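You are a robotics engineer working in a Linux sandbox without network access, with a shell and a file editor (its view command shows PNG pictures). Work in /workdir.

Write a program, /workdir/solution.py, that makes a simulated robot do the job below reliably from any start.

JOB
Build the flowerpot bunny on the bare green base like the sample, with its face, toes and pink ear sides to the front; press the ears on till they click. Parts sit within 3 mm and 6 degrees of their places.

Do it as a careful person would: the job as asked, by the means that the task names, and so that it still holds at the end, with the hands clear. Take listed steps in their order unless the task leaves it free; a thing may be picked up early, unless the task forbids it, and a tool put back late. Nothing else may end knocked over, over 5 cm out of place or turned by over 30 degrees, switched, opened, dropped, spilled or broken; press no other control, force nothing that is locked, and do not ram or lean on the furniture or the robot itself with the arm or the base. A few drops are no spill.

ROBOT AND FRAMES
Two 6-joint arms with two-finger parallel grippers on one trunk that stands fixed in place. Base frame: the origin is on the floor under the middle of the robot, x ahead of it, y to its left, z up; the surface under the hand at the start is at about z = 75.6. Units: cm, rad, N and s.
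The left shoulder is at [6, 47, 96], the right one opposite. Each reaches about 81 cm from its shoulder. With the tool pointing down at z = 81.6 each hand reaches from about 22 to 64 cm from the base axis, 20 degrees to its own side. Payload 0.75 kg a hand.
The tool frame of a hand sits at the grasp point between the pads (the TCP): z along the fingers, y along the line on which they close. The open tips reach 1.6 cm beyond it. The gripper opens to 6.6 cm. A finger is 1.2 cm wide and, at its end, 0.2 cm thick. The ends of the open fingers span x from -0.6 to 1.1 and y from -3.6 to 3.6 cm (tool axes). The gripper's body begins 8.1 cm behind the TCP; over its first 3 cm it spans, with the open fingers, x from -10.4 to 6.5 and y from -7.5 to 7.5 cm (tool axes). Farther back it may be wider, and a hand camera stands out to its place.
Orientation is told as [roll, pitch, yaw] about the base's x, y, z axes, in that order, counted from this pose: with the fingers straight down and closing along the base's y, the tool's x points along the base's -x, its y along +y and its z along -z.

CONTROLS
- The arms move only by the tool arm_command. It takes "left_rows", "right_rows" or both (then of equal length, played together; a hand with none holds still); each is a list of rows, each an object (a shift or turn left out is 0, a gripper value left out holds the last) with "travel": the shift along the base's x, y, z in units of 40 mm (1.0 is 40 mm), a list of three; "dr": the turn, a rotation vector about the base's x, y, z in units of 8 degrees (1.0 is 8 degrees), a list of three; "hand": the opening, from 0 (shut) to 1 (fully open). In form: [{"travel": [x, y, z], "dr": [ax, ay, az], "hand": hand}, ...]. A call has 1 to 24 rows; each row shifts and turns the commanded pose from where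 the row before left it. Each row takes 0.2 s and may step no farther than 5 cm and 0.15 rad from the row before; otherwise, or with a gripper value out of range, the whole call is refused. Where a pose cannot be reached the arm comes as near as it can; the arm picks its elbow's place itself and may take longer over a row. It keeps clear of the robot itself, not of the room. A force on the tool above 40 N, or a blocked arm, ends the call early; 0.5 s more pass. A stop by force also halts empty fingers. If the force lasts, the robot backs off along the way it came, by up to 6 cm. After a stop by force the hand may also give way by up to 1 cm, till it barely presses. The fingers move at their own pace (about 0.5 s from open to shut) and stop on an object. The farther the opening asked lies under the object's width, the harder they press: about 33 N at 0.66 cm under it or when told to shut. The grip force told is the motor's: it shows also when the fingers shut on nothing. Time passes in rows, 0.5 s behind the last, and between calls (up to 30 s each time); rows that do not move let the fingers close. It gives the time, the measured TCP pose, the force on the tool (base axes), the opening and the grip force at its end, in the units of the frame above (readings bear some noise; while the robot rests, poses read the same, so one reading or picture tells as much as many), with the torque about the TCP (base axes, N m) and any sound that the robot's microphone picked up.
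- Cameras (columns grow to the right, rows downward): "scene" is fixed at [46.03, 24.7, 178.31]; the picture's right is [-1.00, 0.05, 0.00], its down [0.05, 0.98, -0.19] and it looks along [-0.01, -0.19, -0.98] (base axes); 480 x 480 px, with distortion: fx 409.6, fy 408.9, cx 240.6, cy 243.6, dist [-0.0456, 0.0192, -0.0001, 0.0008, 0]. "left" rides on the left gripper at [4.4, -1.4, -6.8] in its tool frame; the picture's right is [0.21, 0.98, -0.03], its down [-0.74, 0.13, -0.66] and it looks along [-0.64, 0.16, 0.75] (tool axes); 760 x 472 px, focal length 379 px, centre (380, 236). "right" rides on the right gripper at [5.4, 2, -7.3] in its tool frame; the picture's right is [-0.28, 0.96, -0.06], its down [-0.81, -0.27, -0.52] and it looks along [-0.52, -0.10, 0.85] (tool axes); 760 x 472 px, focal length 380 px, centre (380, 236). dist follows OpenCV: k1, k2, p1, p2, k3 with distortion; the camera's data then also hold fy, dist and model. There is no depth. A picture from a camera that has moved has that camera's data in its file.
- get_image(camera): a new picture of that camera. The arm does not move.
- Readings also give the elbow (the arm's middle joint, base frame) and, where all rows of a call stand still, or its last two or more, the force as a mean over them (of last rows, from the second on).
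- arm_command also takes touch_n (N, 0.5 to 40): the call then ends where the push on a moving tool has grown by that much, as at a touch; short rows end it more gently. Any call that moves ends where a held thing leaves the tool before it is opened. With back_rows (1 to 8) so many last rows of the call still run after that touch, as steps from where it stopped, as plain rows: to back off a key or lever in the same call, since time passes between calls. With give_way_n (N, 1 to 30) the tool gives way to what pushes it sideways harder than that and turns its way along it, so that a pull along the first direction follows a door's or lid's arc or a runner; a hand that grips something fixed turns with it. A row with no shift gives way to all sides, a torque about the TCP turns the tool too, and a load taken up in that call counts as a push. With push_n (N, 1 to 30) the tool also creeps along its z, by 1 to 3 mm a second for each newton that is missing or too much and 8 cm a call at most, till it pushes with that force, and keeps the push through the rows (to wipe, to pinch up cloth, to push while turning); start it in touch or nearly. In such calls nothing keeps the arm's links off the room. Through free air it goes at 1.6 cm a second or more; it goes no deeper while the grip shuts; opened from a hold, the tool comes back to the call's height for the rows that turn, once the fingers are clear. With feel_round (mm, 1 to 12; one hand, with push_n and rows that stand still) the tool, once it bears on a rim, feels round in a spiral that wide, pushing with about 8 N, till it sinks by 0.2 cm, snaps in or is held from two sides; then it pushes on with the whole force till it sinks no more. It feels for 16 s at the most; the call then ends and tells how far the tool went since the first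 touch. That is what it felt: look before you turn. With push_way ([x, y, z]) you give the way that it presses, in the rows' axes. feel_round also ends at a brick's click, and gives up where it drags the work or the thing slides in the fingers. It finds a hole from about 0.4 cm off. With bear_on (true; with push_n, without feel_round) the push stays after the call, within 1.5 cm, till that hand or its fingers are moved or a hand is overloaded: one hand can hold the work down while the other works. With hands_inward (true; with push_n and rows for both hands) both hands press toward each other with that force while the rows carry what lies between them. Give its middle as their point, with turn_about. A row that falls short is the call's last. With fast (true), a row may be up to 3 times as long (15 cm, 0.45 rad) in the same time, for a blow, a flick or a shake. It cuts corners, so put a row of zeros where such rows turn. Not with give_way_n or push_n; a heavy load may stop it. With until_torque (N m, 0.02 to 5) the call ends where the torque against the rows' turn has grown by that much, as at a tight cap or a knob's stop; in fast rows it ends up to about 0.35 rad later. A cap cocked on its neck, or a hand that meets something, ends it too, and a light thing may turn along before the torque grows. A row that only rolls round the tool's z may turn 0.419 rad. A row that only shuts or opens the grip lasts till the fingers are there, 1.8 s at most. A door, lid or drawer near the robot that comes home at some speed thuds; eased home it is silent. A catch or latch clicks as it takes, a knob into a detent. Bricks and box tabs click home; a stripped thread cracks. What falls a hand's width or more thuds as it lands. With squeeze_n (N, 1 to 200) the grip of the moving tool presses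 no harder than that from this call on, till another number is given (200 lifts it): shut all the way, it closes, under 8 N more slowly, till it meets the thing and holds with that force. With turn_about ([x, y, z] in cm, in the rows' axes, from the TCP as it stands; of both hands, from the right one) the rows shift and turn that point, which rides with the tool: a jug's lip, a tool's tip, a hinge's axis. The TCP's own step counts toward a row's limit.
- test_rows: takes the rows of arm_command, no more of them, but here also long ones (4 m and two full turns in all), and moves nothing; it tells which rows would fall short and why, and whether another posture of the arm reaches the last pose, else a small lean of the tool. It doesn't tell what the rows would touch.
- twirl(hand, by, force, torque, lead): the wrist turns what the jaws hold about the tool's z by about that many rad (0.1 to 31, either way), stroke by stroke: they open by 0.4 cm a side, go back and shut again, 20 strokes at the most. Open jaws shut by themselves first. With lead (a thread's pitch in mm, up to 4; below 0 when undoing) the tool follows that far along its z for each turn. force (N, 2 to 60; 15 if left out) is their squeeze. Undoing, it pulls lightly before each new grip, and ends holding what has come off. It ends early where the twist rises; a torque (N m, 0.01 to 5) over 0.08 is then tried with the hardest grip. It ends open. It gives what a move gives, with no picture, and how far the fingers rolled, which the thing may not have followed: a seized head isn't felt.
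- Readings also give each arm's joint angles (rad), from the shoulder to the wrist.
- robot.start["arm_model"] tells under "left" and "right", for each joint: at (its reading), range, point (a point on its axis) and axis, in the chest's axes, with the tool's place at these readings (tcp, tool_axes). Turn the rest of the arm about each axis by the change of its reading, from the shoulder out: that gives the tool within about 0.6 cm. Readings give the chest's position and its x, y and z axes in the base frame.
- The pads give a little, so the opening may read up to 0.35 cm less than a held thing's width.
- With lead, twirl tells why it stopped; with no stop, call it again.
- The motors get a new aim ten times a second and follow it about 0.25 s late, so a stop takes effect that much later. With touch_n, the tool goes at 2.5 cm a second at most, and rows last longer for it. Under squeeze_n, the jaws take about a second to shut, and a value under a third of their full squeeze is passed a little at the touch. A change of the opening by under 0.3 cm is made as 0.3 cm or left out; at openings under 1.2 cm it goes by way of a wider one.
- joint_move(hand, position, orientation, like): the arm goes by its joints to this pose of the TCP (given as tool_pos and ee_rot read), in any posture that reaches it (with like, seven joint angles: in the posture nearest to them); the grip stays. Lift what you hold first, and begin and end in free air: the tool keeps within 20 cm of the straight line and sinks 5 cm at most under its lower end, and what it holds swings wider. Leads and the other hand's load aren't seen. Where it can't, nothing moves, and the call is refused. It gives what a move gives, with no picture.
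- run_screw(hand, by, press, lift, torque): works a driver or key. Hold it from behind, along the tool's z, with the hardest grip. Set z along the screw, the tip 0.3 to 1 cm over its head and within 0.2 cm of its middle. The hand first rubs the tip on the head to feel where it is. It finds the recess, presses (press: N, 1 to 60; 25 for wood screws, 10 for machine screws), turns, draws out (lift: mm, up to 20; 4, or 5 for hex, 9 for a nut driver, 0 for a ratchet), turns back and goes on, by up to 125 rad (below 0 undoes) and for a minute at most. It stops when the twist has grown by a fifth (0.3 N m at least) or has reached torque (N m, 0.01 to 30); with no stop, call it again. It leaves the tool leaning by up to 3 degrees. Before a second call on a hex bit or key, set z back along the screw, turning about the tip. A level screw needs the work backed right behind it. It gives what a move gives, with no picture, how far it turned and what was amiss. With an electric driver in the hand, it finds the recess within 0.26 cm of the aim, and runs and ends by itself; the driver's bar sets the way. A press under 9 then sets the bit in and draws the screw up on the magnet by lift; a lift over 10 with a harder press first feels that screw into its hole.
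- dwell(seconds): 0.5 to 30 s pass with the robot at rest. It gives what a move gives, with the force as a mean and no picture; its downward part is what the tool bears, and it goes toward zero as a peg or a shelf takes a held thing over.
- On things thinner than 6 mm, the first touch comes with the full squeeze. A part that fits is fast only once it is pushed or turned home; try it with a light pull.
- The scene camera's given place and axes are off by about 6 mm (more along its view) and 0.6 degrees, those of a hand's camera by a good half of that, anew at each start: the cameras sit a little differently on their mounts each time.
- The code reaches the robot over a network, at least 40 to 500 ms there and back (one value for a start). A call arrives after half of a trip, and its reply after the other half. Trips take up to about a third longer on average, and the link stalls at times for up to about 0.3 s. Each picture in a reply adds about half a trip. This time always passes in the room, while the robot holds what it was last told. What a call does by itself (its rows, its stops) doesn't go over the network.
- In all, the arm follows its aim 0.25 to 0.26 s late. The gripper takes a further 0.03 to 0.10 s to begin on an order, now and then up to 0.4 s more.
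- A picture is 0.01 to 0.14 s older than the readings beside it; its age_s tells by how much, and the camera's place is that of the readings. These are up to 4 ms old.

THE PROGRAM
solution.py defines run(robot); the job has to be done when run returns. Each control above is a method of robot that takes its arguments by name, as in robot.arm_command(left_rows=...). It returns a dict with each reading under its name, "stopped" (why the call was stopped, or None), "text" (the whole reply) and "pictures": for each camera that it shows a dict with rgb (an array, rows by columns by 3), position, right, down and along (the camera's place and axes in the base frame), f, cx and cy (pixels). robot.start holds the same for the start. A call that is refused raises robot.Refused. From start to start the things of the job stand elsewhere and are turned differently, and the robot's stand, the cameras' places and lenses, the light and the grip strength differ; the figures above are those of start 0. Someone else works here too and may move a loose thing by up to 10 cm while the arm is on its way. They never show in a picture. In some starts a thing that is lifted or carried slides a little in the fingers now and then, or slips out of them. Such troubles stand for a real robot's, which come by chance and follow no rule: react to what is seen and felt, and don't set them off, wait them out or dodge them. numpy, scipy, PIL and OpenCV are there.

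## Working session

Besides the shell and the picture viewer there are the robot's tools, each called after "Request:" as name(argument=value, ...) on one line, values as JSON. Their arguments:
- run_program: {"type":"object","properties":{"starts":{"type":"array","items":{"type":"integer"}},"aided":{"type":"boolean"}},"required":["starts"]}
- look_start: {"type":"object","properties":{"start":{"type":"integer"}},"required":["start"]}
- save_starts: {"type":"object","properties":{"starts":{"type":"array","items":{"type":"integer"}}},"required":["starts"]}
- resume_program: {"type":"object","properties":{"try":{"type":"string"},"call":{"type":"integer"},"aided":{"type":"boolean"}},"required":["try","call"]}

Start 0 reads:
time: 0.0
left_tool_pos: [33.65, 10.73, 102.2]
left_ee_rot: [0.019, 0.016, -0.005]
left_contact_force: [-0.3, 0.1, -0.4]
left_torque: [-0.02, -0.05, -0.01]
left_grip_width: 6.6
left_finger_force: 0.0
left_joint angles: [0.92, 0.36, 0.0, 1.206, 0.0, 1.602, 0.913]
left_elbow: [15.81, 34.2, 122.01]
right_tool_pos: [37.48, -18.12, 99.4]
right_ee_rot: [-0.014, 0.018, 0.005]
right_contact_force: [0.4, -0.2, -0.2]
right_torque: [0.03, 0.01, -0.01]
right_grip_width: 6.6
right_finger_force: 0.0
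right_joint angles: [0.742, 0.258, 0.0, 1.449, 0.002, 1.457, 0.735]
right_elbow: [15.92, -37.91, 123.5]
chest position: [-0.01, 0.01, 96.0]
chest axes: [[1.0, -0.0001, 0.0], [0.0001, 1.0, 0.0], [0.0, 0.0, 1.0]]
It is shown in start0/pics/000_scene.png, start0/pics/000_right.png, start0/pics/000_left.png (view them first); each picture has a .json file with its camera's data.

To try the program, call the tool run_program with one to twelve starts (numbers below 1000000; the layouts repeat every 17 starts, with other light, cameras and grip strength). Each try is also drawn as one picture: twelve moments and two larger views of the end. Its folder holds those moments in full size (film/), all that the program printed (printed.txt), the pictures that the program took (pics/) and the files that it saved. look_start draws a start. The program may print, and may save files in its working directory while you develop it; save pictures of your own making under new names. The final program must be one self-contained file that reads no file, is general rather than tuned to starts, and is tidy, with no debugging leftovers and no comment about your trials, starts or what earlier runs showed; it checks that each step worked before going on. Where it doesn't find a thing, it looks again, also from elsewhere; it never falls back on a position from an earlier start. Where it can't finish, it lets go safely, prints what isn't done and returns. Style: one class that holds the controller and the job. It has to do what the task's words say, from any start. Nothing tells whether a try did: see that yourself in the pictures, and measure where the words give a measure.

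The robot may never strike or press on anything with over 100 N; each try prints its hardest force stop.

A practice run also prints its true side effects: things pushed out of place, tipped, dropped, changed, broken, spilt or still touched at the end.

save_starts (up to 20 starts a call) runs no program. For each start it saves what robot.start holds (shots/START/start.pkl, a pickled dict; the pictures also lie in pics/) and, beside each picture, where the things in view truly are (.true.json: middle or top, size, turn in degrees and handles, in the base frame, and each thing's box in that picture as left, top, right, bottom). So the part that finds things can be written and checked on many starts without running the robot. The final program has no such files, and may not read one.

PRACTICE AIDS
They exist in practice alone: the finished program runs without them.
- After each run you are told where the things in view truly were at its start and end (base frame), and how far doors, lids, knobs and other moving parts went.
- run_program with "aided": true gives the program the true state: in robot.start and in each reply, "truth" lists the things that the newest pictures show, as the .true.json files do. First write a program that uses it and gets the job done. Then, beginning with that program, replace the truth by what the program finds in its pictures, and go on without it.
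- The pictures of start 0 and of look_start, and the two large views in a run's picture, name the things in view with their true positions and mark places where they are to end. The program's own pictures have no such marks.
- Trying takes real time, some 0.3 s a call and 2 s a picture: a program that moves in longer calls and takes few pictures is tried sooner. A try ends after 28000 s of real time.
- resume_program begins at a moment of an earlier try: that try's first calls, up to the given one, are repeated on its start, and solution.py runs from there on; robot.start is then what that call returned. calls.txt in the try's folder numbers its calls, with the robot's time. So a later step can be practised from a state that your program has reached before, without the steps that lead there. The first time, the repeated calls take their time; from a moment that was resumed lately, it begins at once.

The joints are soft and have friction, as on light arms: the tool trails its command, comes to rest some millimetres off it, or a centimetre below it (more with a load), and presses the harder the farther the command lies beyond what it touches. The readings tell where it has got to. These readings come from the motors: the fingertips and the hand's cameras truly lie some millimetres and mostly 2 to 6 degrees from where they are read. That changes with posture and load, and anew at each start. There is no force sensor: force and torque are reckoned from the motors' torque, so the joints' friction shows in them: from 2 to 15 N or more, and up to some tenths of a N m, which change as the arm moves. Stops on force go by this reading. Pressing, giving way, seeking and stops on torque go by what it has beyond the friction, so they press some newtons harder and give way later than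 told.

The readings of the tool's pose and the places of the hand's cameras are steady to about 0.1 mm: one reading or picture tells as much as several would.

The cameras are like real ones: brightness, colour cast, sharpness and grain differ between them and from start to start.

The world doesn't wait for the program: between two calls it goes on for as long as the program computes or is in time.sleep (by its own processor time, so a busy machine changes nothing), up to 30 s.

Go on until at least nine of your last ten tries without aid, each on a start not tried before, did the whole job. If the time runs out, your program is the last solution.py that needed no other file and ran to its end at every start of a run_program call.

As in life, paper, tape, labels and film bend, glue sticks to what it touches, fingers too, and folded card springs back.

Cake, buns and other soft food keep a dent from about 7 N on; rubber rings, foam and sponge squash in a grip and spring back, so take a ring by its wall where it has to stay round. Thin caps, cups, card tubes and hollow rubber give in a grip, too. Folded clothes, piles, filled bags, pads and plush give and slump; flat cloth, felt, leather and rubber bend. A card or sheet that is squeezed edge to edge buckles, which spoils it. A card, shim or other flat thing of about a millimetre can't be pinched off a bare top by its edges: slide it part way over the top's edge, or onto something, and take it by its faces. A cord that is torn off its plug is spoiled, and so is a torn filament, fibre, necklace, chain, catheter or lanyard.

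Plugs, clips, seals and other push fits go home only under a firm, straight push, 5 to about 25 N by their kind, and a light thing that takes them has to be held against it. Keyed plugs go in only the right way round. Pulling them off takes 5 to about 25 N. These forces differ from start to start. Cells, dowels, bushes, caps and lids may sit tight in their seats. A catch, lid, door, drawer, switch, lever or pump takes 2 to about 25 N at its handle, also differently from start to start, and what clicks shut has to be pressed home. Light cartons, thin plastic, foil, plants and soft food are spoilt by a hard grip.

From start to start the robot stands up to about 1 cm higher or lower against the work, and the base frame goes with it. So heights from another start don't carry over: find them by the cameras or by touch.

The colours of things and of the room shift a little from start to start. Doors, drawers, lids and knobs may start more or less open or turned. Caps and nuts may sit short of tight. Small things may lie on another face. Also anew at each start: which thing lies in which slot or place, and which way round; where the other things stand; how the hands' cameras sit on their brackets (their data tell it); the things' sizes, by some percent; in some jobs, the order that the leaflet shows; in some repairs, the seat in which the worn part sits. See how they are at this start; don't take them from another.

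```bash
cd /workdir && ls -laR . | head -50 && cat start0/pics/*.json && nproc && free -g && python3 -c "import cv2, numpy, scipy; print(cv2.__version__, numpy.__version__, scipy.__version__)"
```

```text
.:
total 16
drwxr-xr-x  4 agent agent 4096 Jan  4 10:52 .
drwxr-xr-x 22 root  root  4096 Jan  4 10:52 ..
drwxr-xr-x  2 agent agent 4096 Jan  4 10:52 pics
drwxr-xr-x  3 agent agent 4096 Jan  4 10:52 start0

./pics:
total 8
drwxr-xr-x 2 agent agent 4096 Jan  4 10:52 .
drwxr-xr-x 4 agent agent 4096 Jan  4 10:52 ..

./start0:
total 12
drwxr-xr-x 3 agent agent 4096 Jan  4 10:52 .
drwxr-xr-x 4 agent agent 4096 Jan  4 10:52 ..
drwxr-xr-x 2 agent agent 4096 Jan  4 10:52 pics

./start0/pics:
total 1352
drwxr-xr-x 2 agent agent   4096 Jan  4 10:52 .
drwxr-xr-x 3 agent agent   4096 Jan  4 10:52 ..
-rw-r--r-- 1 agent agent    192 Jan  1  1970 000_left.json
-rw-r--r-- 1 agent agent 417738 Jan  1  1970 000_left.png
-rw-r--r-- 1 agent agent    198 Jan  1  1970 000_right.json
-rw-r--r-- 1 agent agent 572189 Jan  1  1970 000_right.png
-rw-r--r-- 1 agent agent    273 Jan  1  1970 000_scene.json
-rw-r--r-- 1 agent agent 371173 Jan  1  1970 000_scene.png
{"position": [29.42, 9.37, 109.08], "right": [-0.2002, 0.9782, 0.0545], "down": [0.7508, 0.1174, 0.65], "along": [0.6294, 0.1711, -0.758], "f": 379.3, "cx": 380.0, "cy": 236.0, "age_s": 0.051}{"position": [32.07, -16.14, 106.76], "right": [0.2792, 0.9593, 0.0422], "down": [0.8169, -0.2604, 0.5145], "along": [0.5046, -0.1091, -0.8564], "f": 380.4, "cx": 380.0, "cy": 236.0, "age_s": 0.037}{"position": [46.03, 24.7, 178.31], "right": [-0.9985, 0.0547, 0.0], "down": [0.0537, 0.9805, -0.1891], "along": [-0.0103, -0.1888, -0.982], "f": 409.6, "cx": 240.6, "cy": 243.6, "fy": 408.9, "dist": [-0.0456, 0.0192, -0.0001, 0.0008, 0], "model": "radial",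 "age_s": 0.046}2
               total        used        free      shared  buff/cache   available
Mem:               3           0           3           0           0           3
Swap:              0           0           0
4.12.0 2.3.5 1.16.1
```

View /workdir/start0/pics/000_scene.png

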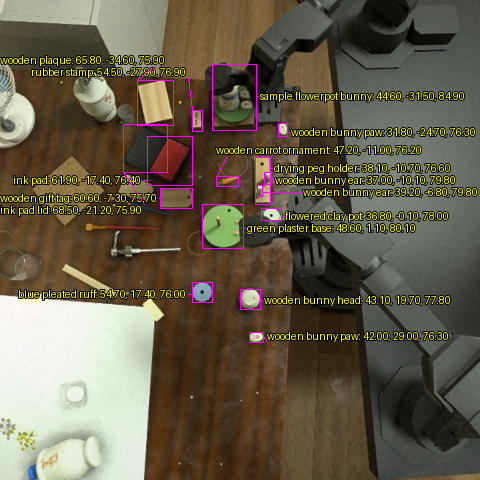

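View /workdir/start0/pics/000_right.png

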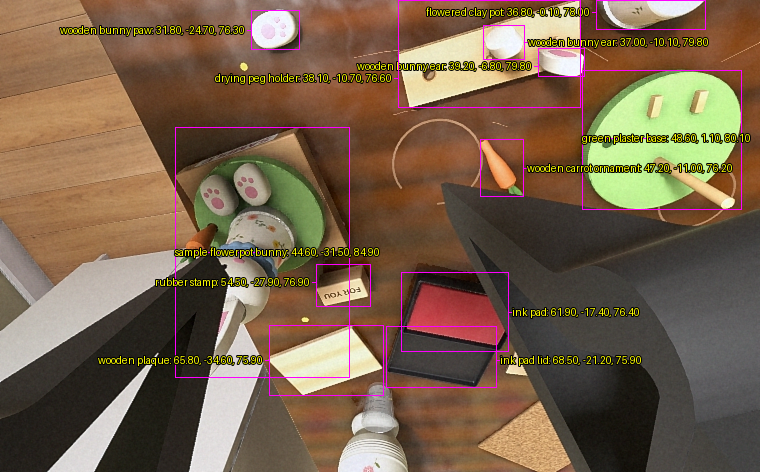

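View /workdir/start0/pics/000_left.png

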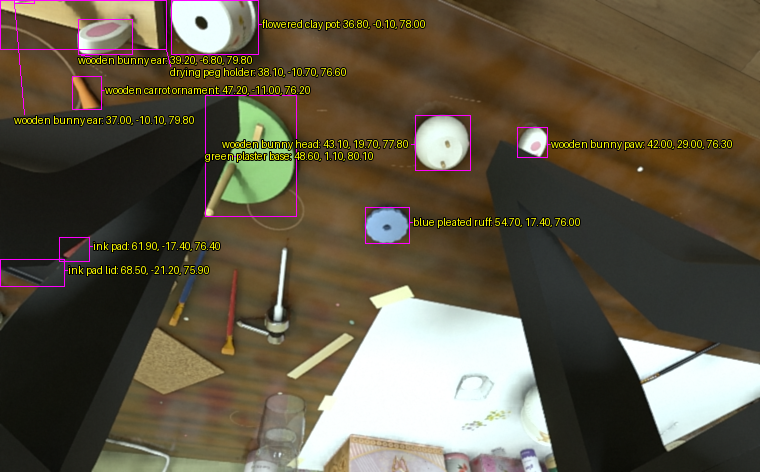

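Request:
save_starts(starts=[0,1,2,3,4,5,6,7,8,9,10,11,12,13,14,15,16])

```text
shots/0: start.pkl, pics/000_scene.true.json, pics/000_right.true.json, pics/000_left.true.json
shots/1: start.pkl, pics/000_scene.true.json, pics/000_right.true.json, pics/000_left.true.json
shots/2: start.pkl, pics/000_scene.true.json, pics/000_right.true.json, pics/000_left.true.json
shots/3: start.pkl, pics/000_scene.true.json, pics/000_right.true.json, pics/000_left.true.json
shots/4: start.pkl, pics/000_scene.true.json, pics/000_right.true.json, pics/000_left.true.json
shots/5: start.pkl, pics/000_scene.true.json, pics/000_right.true.json, pics/000_left.true.json
shots/6: start.pkl, pics/000_scene.true.json, pics/000_right.true.json, pics/000_left.true.json
shots/7: start.pkl, pics/000_scene.true.json, pics/000_right.true.json, pics/000_left.true.json
shots/8: start.pkl, pics/000_scene.true.json, pics/000_right.true.json, pics/000_left.true.json
shots/9: start.pkl, pics/000_scene.true.json, pics/000_right.true.json, pics/000_left.true.json
shots/10: start.pkl, pics/000_scene.true.json, pics/000_right.true.json, pics/000_left.true.json
shots/11: start.pkl, pics/000_scene.true.json, pics/000_right.true.json, pics/000_left.true.json
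shots/12: start.pkl, pics/000_scene.true.json, pics/000_right.true.json, pics/000_left.true.json
shots/13: start.pkl, pics/000_scene.true.json, pics/000_right.true.json, pics/000_left.true.json
shots/14: start.pkl, pics/000_scene.true.json, pics/000_right.true.json, pics/000_left.true.json
shots/15: start.pkl, pics/000_scene.true.json, pics/000_right.true.json, pics/000_left.true.json
shots/16: start.pkl, pics/000_scene.true.json, pics/000_right.true.json, pics/000_left.true.json
```

```bash
cd /workdir && ls -R shots/0 && cat shots/0/pics/000_scene.true.json && python3 -c "
import pickle
s=pickle.load(open('shots/0/start.pkl','rb'))
for k,v in s.items():
    if k=='pictures':
        for c,p in v.items():
            print(c,{a:(b if a!='rgb' else b.shape) for a,b in p.items()})
    else: print(k,repr(v))
"; pip list 2>/dev/null
```

```text
shots/0:
pics
start.pkl

shots/0/pics:
000_left.json
000_left.png
000_left.true.json
000_right.json
000_right.png
000_right.true.json
000_scene.json
000_scene.png
000_scene.true.json
{"time_s": 0.0, "things": [{"name": "green plaster base", "centre": [48.6, 1.1, 80.1], "size": [10.9, 10.9, 9.2], "yaw": -101.0, "tilt": 0, "foot_top_z": [75.6, 84.7], "box": [202, 204, 243, 248]}, {"name": "wooden bunny paw", "centre": [42.0, 29.0, 76.3], "size": [2.3, 3.3, 1.4], "yaw": 95.0, "tilt": 0, "foot_top_z": [75.6, 77.0], "box": [249, 332, 263, 342]}, {"name": "wooden bunny paw", "centre": [31.8, -24.7, 76.3], "size": [2.3, 3.3, 1.4], "yaw": -180.0, "tilt": 0, "foot_top_z": [75.6, 77.0], "box": [278, 123, 287, 136]}, {"name": "flowered clay pot", "centre": [36.8, -0.1, 78.0], "size": [5.5, 5.3, 4.9], "yaw": -89.0, "tilt": 0, "foot_top_z": [75.6, 80.5], "box": [261, 208, 281, 220]}, {"name": "blue pleated ruff", "centre": [54.7, 17.4, 76.0], "size":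 [4.8, 4.8, 0.9], "yaw": 77.0, "tilt": 0, "foot_top_z": [75.6, 76.4], "box": [192, 282, 212, 302]}, {"name": "wooden bunny head", "centre": [43.1, 19.7, 77.8], "size": [4.9, 4.8, 4.5], "yaw": -172.0, "tilt": 0, "foot_top_z": [75.6, 80.1], "box": [240, 289, 260, 309]}, {"name": "wooden carrot ornament", "centre": [47.2, -11.0, 76.2], "size": [1.5, 1.5, 6.0], "yaw": 110.0, "tilt": 84, "foot_top_z": [75.0, 77.4], "box": [216, 176, 238, 186]}, {"name": "wooden bunny ear", "centre": [39.2, -6.8, 79.8], "size": [1.7, 0.9, 5.5], "yaw": -100.0, "tilt": 0, "foot_top_z": [77.1, 82.6], "box": [257, 185, 262, 196]}, {"name": "wooden bunny ear", "centre": [37.0, -10.1, 79.8], "size": [1.7, 0.9, 5.5], "yaw": 121.0, "tilt": 0, "foot_top_z": [77.1, 82.6], "box": [264, 172, 271, 184]}, {"name": "sample flowerpot bunny", "centre": [44.6, -31.5, 84.9], "size": [11.3, 11.3, 18.7], "yaw": -89.0, "tilt": 0, "foot_top_z": [75.6, 94.3], "box": [212, 64, 256, 130]}, {"name": "drying peg holder", "centre": [38.1, -10.7, 76.6], "size": [12.3, 3.8, 2.2], "yaw": -92.0, "tilt": 0, "foot_top_z": [75.6, 77.7], "box": [255, 157, 270, 204]}, {"name": "rubber stamp", "centre": [54.5, -27.9, 76.9], "size": [4.7, 2.4, 2.7], "yaw": -90.0, "tilt": 0, "foot_top_z": [75.6, 78.3], "box": [192, 110, 202, 131]}, {"name": "ink pad", "centre": [61.9, -17.4, 76.4], "size": [11.4, 7.5, 1.7], "yaw": -120.0, "tilt": 0, "foot_top_z": [75.6, 77.2], "box": [147, 136, 192, 185]}, {"name": "wooden gift tag", "centre": [60.6, -7.3, 75.7], "size": [8.3, 5.2, 0.3], "yaw": -2.0, "tilt": 0, "foot_top_z": [75.6, 75.9], "box": [160, 188, 192, 208]}, {"name": "ink pad lid", "centre": [68.5, -21.2, 75.9], "handles": [[71.6, -23.0, 76.2]], "moves": "turns", "axis": [0.5, 0.87, 0.0], "pivot": [65.2, -19.3, 76.9], "now": 180.0, "shut_open":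 [0.0, 180.0], "box": [123, 124, 167, 172]}, {"name": "wooden plaque", "centre": [65.8, -34.6, 75.9], "size": [11.8, 7.4, 0.7], "yaw": -79.0, "tilt": 0, "foot_top_z": [75.6, 76.3], "box": [137, 80, 173, 125]}]}stopped None
text 'time: 0.0\nleft_tool_pos: [33.65, 10.73, 102.2]\nleft_ee_rot: [0.019, 0.016, -0.005]\nleft_contact_force: [-0.3, 0.1, -0.4]\nleft_torque: [-0.02, -0.05, -0.01]\nleft_grip_width: 6.6\nleft_finger_force: 0.0\nleft_joint angles: [0.92, 0.36, 0.0, 1.206, 0.0, 1.602, 0.913]\nleft_elbow: [15.81, 34.2, 122.01]\nright_tool_pos: [37.48, -18.12, 99.4]\nright_ee_rot: [-0.014, 0.018, 0.005]\nright_contact_force: [0.4, -0.2, -0.2]\nright_torque: [0.03, 0.01, -0.01]\nright_grip_width: 6.6\nright_finger_force: 0.0\nright_joint angles: [0.742, 0.258, 0.0, 1.449, 0.002, 1.457, 0.735]\nright_elbow: [15.92, -37.91, 123.5]\nchest position: [-0.01, 0.01, 96.0]\nchest axes: [[1.0, -0.0001, 0.0], [0.0001, 1.0, 0.0], [0.0, 0.0, 1.0]]'
time 0.0
left_tool_pos [33.65, 10.73, 102.2]
left_ee_rot [0.019, 0.016, -0.005]
left_contact_force [-0.3, 0.1, -0.4]
left_torque [-0.02, -0.05, -0.01]
left_grip_width 6.6
left_finger_force 0.0
left_joint angles [0.92, 0.36, 0.0, 1.206, 0.0, 1.602, 0.913]
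left_elbow [15.81, 34.2, 122.01]
right_tool_pos [37.48, -18.12, 99.4]
right_ee_rot [-0.014, 0.018, 0.005]
right_contact_force [0.4, -0.2, -0.2]
right_torque [0.03, 0.01, -0.01]
right_grip_width 6.6
right_finger_force 0.0
right_joint angles [0.742, 0.258, 0.0, 1.449, 0.002, 1.457, 0.735]
right_elbow [15.92, -37.91, 123.5]
chest position [-0.01, 0.01, 96.0]
chest axes [[1.0, -0.0001, 0.0], [0.0001, 1.0, 0.0], [0.0, 0.0, 1.0]]
scene {'position': array([ 46.03,  24.7 , 178.31]), 'right': array([-0.9985,  0.0547,  0.    ]), 'down': array([ 0.0537,  0.9805, -0.1891]), 'along': array([-0.0103, -0.1888, -0.982 ]), 'f': 409.6, 'cx': 240.6, 'cy': 243.6, 'fy': 408.9, 'dist': array([-0.0456,  0.0192, -0.0001,  0.0008,  0.    ]), 'model': 'radial', 'age_s': 0.046, 'rgb': (480, 480, 3)}
right {'position': array([ 32.07, -16.14, 106.76]), 'right': array([0.2792, 0.9593, 0.0422]), 'down': array([ 0.8169, -0.2604,  0.5145]), 'along': array([ 0.5046, -0.1091, -0.8564]), 'f': 380.4, 'cx': 380.0, 'cy': 236.0, 'age_s': 0.037, 'rgb': (472, 760, 3)}
left {'position': array([ 29.42,   9.37, 109.08]), 'right': array([-0.2002,  0.9782,  0.0545]), 'down': array([0.7508, 0.1174, 0.65  ]), 'along': array([ 0.6294,  0.1711, -0.758 ]), 'f': 379.3, 'cx': 380.0, 'cy': 236.0, 'age_s': 0.051, 'rgb': (472, 760, 3)}
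arm_model {'left': {'at': [0.91909, 0.35867, 0.0, 1.20602, 0.00087, 1.60291, 0.91333], 'range': [[-3.05433, 3.05433], [-1.81514, 1.22173], [0.0, 0.0], [0.03491, 3.10669], [-3.05433, 3.05433], [-1.8326, 2.19911], [-3.05433, 3.05433]], 'point': [[6.0, 47.0, -4.81], [6.0, 47.0, 0.0], [6.0, 47.0, 0.0], [15.77, 34.19, 26.0], [27.9, 18.29, 26.12], [33.97, 10.34, 26.18], [33.8, 10.55, 15.71]], 'axis': [[0.0, 0.0, -1.0], [0.795, 0.6066, 0.0], [0.0, 0.0, 0.0], [0.795, 0.6066, 0.0], [-0.6066, 0.795, -0.0061], [0.795, 0.6066, -0.0008], [0.0164, -0.0201, 0.9997]], 'slides': [False, False, False, False, False, False, False], 'tcp': [33.65, 10.75, 6.21], 'tool_axes': [[-0.9999, 0.0047, 0.0157], [0.0051, 0.9998, 0.02], [-0.0156, 0.0201, -0.9997]]}, 'right': {'at': [0.74124, 0.25918, 0.0, 1.4481, 0.00209, 1.45683, 0.73548], 'range': [[-3.05433, 3.05433], [-1.81514, 1.22173], [0.0, 0.0], [0.03491, 3.10669], [-3.05433, 3.05433], [-1.8326, 2.19911], [-3.05433, 3.05433]], 'point': [[6.0, -47.0, -4.8], [6.0, -47.0, 0.0], [6.0, -47.0, 0.0], [15.92, -37.92, 27.47], [30.53, -24.54, 24.75], [37.84, -17.86, 23.39], [37.65, -18.0, 12.92]], 'axis': [[0.0, 0.0, 1.0], [-0.6752, 0.7376, 0.0], [0.0, 0.0, 0.0], [-0.6752, 0.7376, 0.0], [0.7308, 0.6689, -0.136], [-0.675, 0.7378, 0.002], [-0.018, -0.0137, -0.9997]], 'slides': [False, False, False, False, False, False, False], 'tcp': [37.49, -18.13, 3.42], 'tool_axes': [[-0.9998, -0.0046, 0.0173], [-0.0049, 0.9999, -0.0136], [-0.0172, -0.0137, -0.9998]]}}
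```

```bash
cd /workdir && python3 -c "
import json
for i in range(17):
    seen={}
    print('---',i)
    rows=set()
    for c in ['scene','left','right']:
        for t in json.load(open(f'shots/{i}/pics/000_{c}.true.json'))['things']:
            if 'size' in t:
                rows.add((t['name'],tuple(t['centre']),tuple(t['size']),t['yaw'],t['tilt'],tuple(t['foot_top_z'])))
    for r in sorted(rows): 
        if any(k in r[0] for k in ['bunny','pot','base','ruff','carrot','holder']): print(r)
    print([r[0] for r in sorted(rows) if not any(k in r[0] for k in ['bunny','pot','base','ruff','carrot','holder'])])
" | sed 's/wooden //; s/[()]//g' > /tmp/all.txt; head -120 /tmp/all.txt; python3 -m pip list 2>/dev/null; which gcc g++ cc
```

```text
--- 0
'blue pleated ruff', 54.7, 17.4, 76.0, 4.8, 4.8, 0.9, 77.0, 0, 75.6, 76.4
'drying peg holder', 38.1, -10.7, 76.6, 12.3, 3.8, 2.2, -92.0, 0, 75.6, 77.7
'flowered clay pot', 36.8, -0.1, 78.0, 5.5, 5.3, 4.9, -89.0, 0, 75.6, 80.5
'green plaster base', 48.6, 1.1, 80.1, 10.9, 10.9, 9.2, -101.0, 0, 75.6, 84.7
'sample flowerpot bunny', 44.6, -31.5, 84.9, 11.3, 11.3, 18.7, -89.0, 0, 75.6, 94.3
'bunny ear', 37.0, -10.1, 79.8, 1.7, 0.9, 5.5, 121.0, 0, 77.1, 82.6
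'bunny ear', 39.2, -6.8, 79.8, 1.7, 0.9, 5.5, -100.0, 0, 77.1, 82.6
'bunny head', 43.1, 19.7, 77.8, 4.9, 4.8, 4.5, -172.0, 0, 75.6, 80.1
'bunny paw', 31.8, -24.7, 76.3, 2.3, 3.3, 1.4, -180.0, 0, 75.6, 77.0
'bunny paw', 42.0, 29.0, 76.3, 2.3, 3.3, 1.4, 95.0, 0, 75.6, 77.0
'carrot ornament', 47.2, -11.0, 76.2, 1.5, 1.5, 6.0, 110.0, 84, 75.0, 77.4
['ink pad', 'rubber stamp', 'gift tag', 'wooden plaque']
--- 1
'blue pleated ruff', 59.2, 27.8, 75.6, 5.0, 5.0, 0.9, -30.0, 0, 75.1, 76.0
'drying peg holder', 49.6, -14.2, 76.3, 12.7, 3.9, 2.2, -105.0, 0, 75.1, 77.4
'flowered clay pot', 63.2, 12.1, 77.7, 5.7, 5.5, 5.1, -63.0, 0, 75.1, 80.2
'green plaster base', 54.4, 1.7, 79.9, 11.3, 11.3, 9.5, -99.0, 0, 75.1, 84.6
'sample flowerpot bunny', 52.7, -32.1, 84.8, 11.7, 11.7, 19.4, -91.0, 0, 75.1, 94.5
'bunny ear', 48.7, -13.7, 79.6, 1.8, 1.0, 5.7, -169.0, 0, 76.7, 82.4
'bunny ear', 50.0, -9.1, 79.6, 1.8, 1.0, 5.7, 29.0, 0, 76.7, 82.4
'bunny head', 40.8, -1.6, 77.5, 5.1, 4.9, 4.7, -141.0, 0, 75.1, 79.8
'bunny paw', 45.8, 11.7, 75.9, 2.3, 3.4, 1.4, -82.0, 0, 75.1, 76.6
'bunny paw', 50.7, 20.5, 75.9, 2.3, 3.4, 1.4, 127.0, 0, 75.1, 76.6
'carrot ornament', 58.9, -11.7, 75.8, 1.6, 1.6, 6.3, 86.0, 84, 74.6, 77.1
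[]
--- 2
'blue pleated ruff', 37.8, 10.3, 76.9, 4.9, 4.9, 0.9, -15.0, 0, 76.4, 77.3
'drying peg holder', 39.4, -13.1, 77.6, 12.6, 3.9, 2.2, -113.0, 0, 76.4, 78.7
'flowered clay pot', 44.9, 22.4, 79.0, 5.6, 5.5, 5.0, 62.0, 0, 76.4, 81.5
'green plaster base', 47.4, 1.7, 81.1, 11.2, 11.2, 9.4, -108.0, 0, 76.4, 85.8
'sample flowerpot bunny', 42.4, -28.6, 86.0, 11.6, 11.6, 19.2, -103.0, 0, 76.4, 95.6
'bunny ear', 38.8, -14.4, 80.8, 1.8, 1.0, 5.7, 91.0, 0, 78.0, 83.7
'bunny ear', 41.9, -8.7, 80.8, 1.8, 1.0, 5.7, -3.0, 0, 78.0, 83.7
'bunny head', 54.9, 17.2, 78.8, 5.0, 4.9, 4.6, 139.0, 0, 76.4, 81.1
'bunny paw', 33.2, -6.7, 77.2, 2.3, 3.3, 1.4, 171.0, 0, 76.4, 77.9
'bunny paw', 45.3, 14.2, 77.2, 2.3, 3.3, 1.4, -131.0, 0, 76.4, 77.9
'carrot ornament', 47.4, -9.8, 77.1, 1.5, 1.5, 6.2, 172.0, 85, 75.9, 78.4
['ink pad', 'rubber stamp', 'gift tag']
--- 3
'blue pleated ruff', 45.9, 23.8, 77.1, 5.1, 5.1, 0.9, -148.0, 0, 76.6, 77.5
'drying peg holder', 35.1, -14.4, 77.8, 12.9, 4.0, 2.3, -97.0, 0, 76.6, 78.9
'flowered clay pot', 42.7, 13.3, 79.2, 5.8, 5.6, 5.2, -62.0, 0, 76.6, 81.8
'green plaster base', 46.1, -5.3, 81.4, 11.4, 11.4, 9.6, -79.0, 0, 76.6, 86.2
'sample flowerpot bunny', 45.8, -36.5, 86.4, 11.9, 11.9, 19.7, -94.0, 0, 76.6, 96.3
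'bunny ear', 35.0, -16.9, 81.1, 1.8, 1.0, 5.8, -64.0, 0, 78.2, 84.0
'bunny ear', 35.0, -8.6, 81.1, 1.8, 1.0, 5.8, 45.0, 0, 78.2, 84.0
'bunny head', 52.7, 4.6, 79.0, 5.1, 5.0, 4.8, -47.0, 0, 76.6, 81.4
'bunny paw', 41.8, -16.6, 77.3, 2.4, 3.4, 1.5, 36.0, 0, 76.6, 78.1
'bunny paw', 58.1, 21.1, 77.3, 2.4, 3.4, 1.5, -42.0, 0, 76.6, 78.1
'carrot ornament', 49.8, -17.1, 77.3, 1.6, 1.6, 6.4, -88.0, 84, 76.0, 78.6
[]
--- 4
'blue pleated ruff', 63.3, 12.4, 76.1, 4.9, 4.9, 0.9, -166.0, 0, 75.6, 76.5
'drying peg holder', 47.6, -24.8, 76.7, 12.5, 3.8, 2.2, -75.0, 0, 75.6, 77.8
'flowered clay pot', 58.0, -1.2, 78.1, 5.6, 5.4, 5.0, -100.0, 0, 75.6, 80.6
'green plaster base', 51.6, -9.1, 80.3, 11.1, 11.1, 9.3, -125.0, 0, 75.6, 84.9
'sample flowerpot bunny', 48.5, -41.2, 85.1, 11.5, 11.5, 19.0, -103.0, 0, 75.6, 94.6
'bunny ear', 45.1, -20.3, 80.0, 1.8, 1.0, 5.6, 106.0, 0, 77.2, 82.8
'bunny ear', 46.5, -25.5, 80.0, 1.8, 1.0, 5.6, 99.0, 0, 77.2, 82.8
'bunny head', 46.8, 15.6, 77.9, 5.0, 4.8, 4.6, 129.0, 0, 75.6, 80.2
'bunny paw', 42.6, -11.3, 76.4, 2.3, 3.3, 1.4, -180.0, 0, 75.6, 77.1
'bunny paw', 44.9, -2.5, 76.4, 2.3, 3.3, 1.4, -32.0, 0, 75.6, 77.1
'carrot ornament', 49.3, -32.2, 76.3, 1.5, 1.5, 6.1, 123.0, 84, 75.1, 77.6
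['ink pad', 'rubber stamp', 'gift tag']
--- 5
'blue pleated ruff', 49.1, 7.3, 75.7, 4.8, 4.8, 0.8, 52.0, 0, 75.2, 76.1
'drying peg holder', 43.8, -19.9, 76.3, 12.2, 3.7, 2.2, -87.0, 0, 75.2, 77.4
'flowered clay pot', 62.8, 9.1, 77.7, 5.4, 5.3, 4.9, -5.0, 0, 75.2, 80.1
'green plaster base', 54.1, -4.7, 79.8, 10.8, 10.8, 9.1, -100.0, 0, 75.2, 84.3
'sample flowerpot bunny', 53.0, -37.0, 84.5, 11.2, 11.2, 18.6, -110.0, 0, 75.2, 93.8
'bunny ear', 42.6, -14.6, 79.5, 1.7, 0.9, 5.5, -30.0, 0, 76.7, 82.2
'bunny ear', 43.8, -21.6, 79.5, 1.7, 0.9, 5.5, 52.0, 0, 76.7, 82.2
'bunny head', 60.8, 15.8, 77.5, 4.9, 4.7, 4.5, -66.0, 0, 75.2, 79.7
'bunny paw', 37.8, -22.0, 75.9, 2.2, 3.2, 1.4, -48.0, 0, 75.2, 76.6
'bunny paw', 57.4, -20.6, 75.9, 2.2, 3.2, 1.4, -113.0, 0, 75.2, 76.6
'carrot ornament', 39.4, -7.4, 75.9, 1.5, 1.5, 6.0, -103.0, 84, 74.7, 77.1
['ink pad', 'rubber stamp', 'gift tag']
--- 6
'blue pleated ruff', 47.8, 10.9, 75.5, 5.1, 5.1, 0.9, 179.0, 0, 75.1, 76.0
'drying peg holder', 34.4, -24.2, 76.2, 13.1, 4.0, 2.3, -92.0, 0, 75.1, 77.4
'flowered clay pot', 39.2, 5.7, 77.7, 5.8, 5.7, 5.2, 62.0, 0, 75.1, 80.3
'green plaster base', 44.7, -12.1, 79.9, 11.6, 11.6, 9.8, 11.0, 0, 75.1, 84.8
'sample flowerpot bunny', 41.3, -44.2, 85.0, 12.1, 12.1, 19.9, -97.0, 0, 75.1, 95.0
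'bunny ear', 33.2, -20.1, 79.6, 1.9, 1.0, 5.9, -17.0, 0, 76.7, 82.6
'bunny ear', 34.2, -25.3, 79.6, 1.9, 1.0, 5.9, -101.0, 0, 76.7, 82.6
'bunny head', 47.3, 3.5, 77.5, 5.2, 5.1, 4.8, -126.0, 0, 75.1, 79.9
'bunny paw', 40.0, -23.9, 75.8, 2.4, 3.5, 1.5, -103.0, 0, 75.1, 76.6
'bunny paw', 54.9, 9.6, 75.8, 2.4, 3.5, 1.5, 155.0, 0, 75.1, 76.6
'carrot ornament', 47.5, -25.4, 75.8, 1.6, 1.6, 6.4, 11.0, 85, 74.5, 77.1
['ink pad', 'rubber stamp', 'plaque']
--- 7
'blue pleated ruff', 49.6, 11.3, 75.6, 5.0, 5.0, 0.9, 96.0, 0, 75.2, 76.1
'drying peg holder', 45.9, -30.5, 76.3, 12.7, 3.9, 2.2, -92.0, 0, 75.2, 77.5
'flowered clay pot', 44.6, -0.1, 77.7, 5.7, 5.5, 5.1, -125.0, 0, 75.2, 80.3
'green plaster base', 53.9, -12.9, 79.9, 11.3, 11.3, 9.5, -103.0, 0, 75.2, 84.7
'sample flowerpot bunny', 48.2, -47.6, 84.9, 11.7, 11.7, 19.3, -99.0, 0, 75.2, 94.6
'bunny ear', 45.8, -27.7, 79.6, 1.8, 1.0, 5.7, -177.0, 0, 76.8, 82.5
'bunny ear', 47.1, -31.0, 79.6, 1.8, 1.0, 5.7, -45.0, 0, 76.8, 82.5
'bunny head', 60.7, -4.9, 77.6, 5.1, 4.9, 4.7, -70.0, 0, 75.2, 79.9
'bunny paw', 40.4, -25.0, 75.9, 2.3, 3.4, 1.4, -171.0, 0, 75.2, 76.7
'bunny paw', 43.3, 8.9, 75.9, 2.3, 3.4, 1.4, 149.0, 0, 75.2, 76.7
'carrot ornament', 43.4, -17.9, 75.9, 1.6, 1.6, 6.3, 166.0, 84, 74.7, 77.2
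['ink pad']
--- 8
'blue pleated ruff', 35.0, 2.0, 76.7, 4.9, 4.9, 0.9, -52.0, 0, 76.2, 77.1
'drying peg holder', 39.9, -13.2, 77.3, 12.5, 3.8, 2.2, -82.0, 0, 76.2, 78.4
'flowered clay pot', 42.4, 15.0, 78.7, 5.6, 5.4, 5.0, -13.0, 0, 76.2, 81.2
'green plaster base', 46.2, 5.0, 80.9, 11.1, 11.1, 9.3, -87.0, 0, 76.2, 85.5
'sample flowerpot bunny', 49.4, -28.3, 85.7, 11.5, 11.5, 19.0, -85.0, 0, 76.2, 95.2
'bunny ear', 38.3, -9.5, 80.6, 1.8, 1.0, 5.6, -16.0, 0, 77.8, 83.4
'bunny ear', 39.0, -13.9, 80.6, 1.8, 1.0, 5.6, -123.0, 0, 77.8, 83.4
'bunny head', 35.0, 10.3, 78.5, 5.0, 4.8, 4.6, 127.0, 0, 76.2, 80.8
'bunny paw', 32.0, 30.6, 76.9, 2.3, 3.3, 1.4, -70.0, 0, 76.2, 77.6
'bunny paw', 44.4, -8.0, 76.9, 2.3, 3.3, 1.4, -129.0, 0, 76.2, 77.6
'carrot ornament', 33.1, -8.8, 76.9, 1.5, 1.5, 6.1, 13.0, 84, 75.7, 78.1
['small paintbrush', 'soap pump', 'gift tag']
--- 9
'blue pleated ruff', 48.8, 5.9, 76.5, 4.7, 4.7, 0.8, 179.0, 0, 76.1, 76.9
'drying peg holder', 45.7, -20.1, 77.2, 12.0, 3.7, 2.1, -95.0, 0, 76.1, 78.2which: no gcc in (/usr/local/sbin:/usr/local/bin:/usr/sbin:/usr/bin:/sbin:/bin)
which: no g++ in (/usr/local/sbin:/usr/local/bin:/usr/sbin:/usr/bin:/sbin:/bin)
which: no cc in (/usr/local/sbin:/usr/local/bin:/usr/sbin:/usr/bin:/sbin:/bin)
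```

```bash
cd /workdir && mkdir -p v && python3 -c "
import cv2, numpy as np
ims=[cv2.imread(f'shots/{i}/pics/000_scene.png') for i in range(12)]
cv2.imwrite('v/a.png', np.vstack([np.hstack(ims[r*4:r*4+4]) for r in range(3)]))
im=cv2.imread('shots/0/pics/000_right.png')
cv2.imwrite('v/b.png', cv2.resize(im,None,fx=2.2,fy=2.2,interpolation=cv2.INTER_CUBIC))
"
```

```text
(no output)
```

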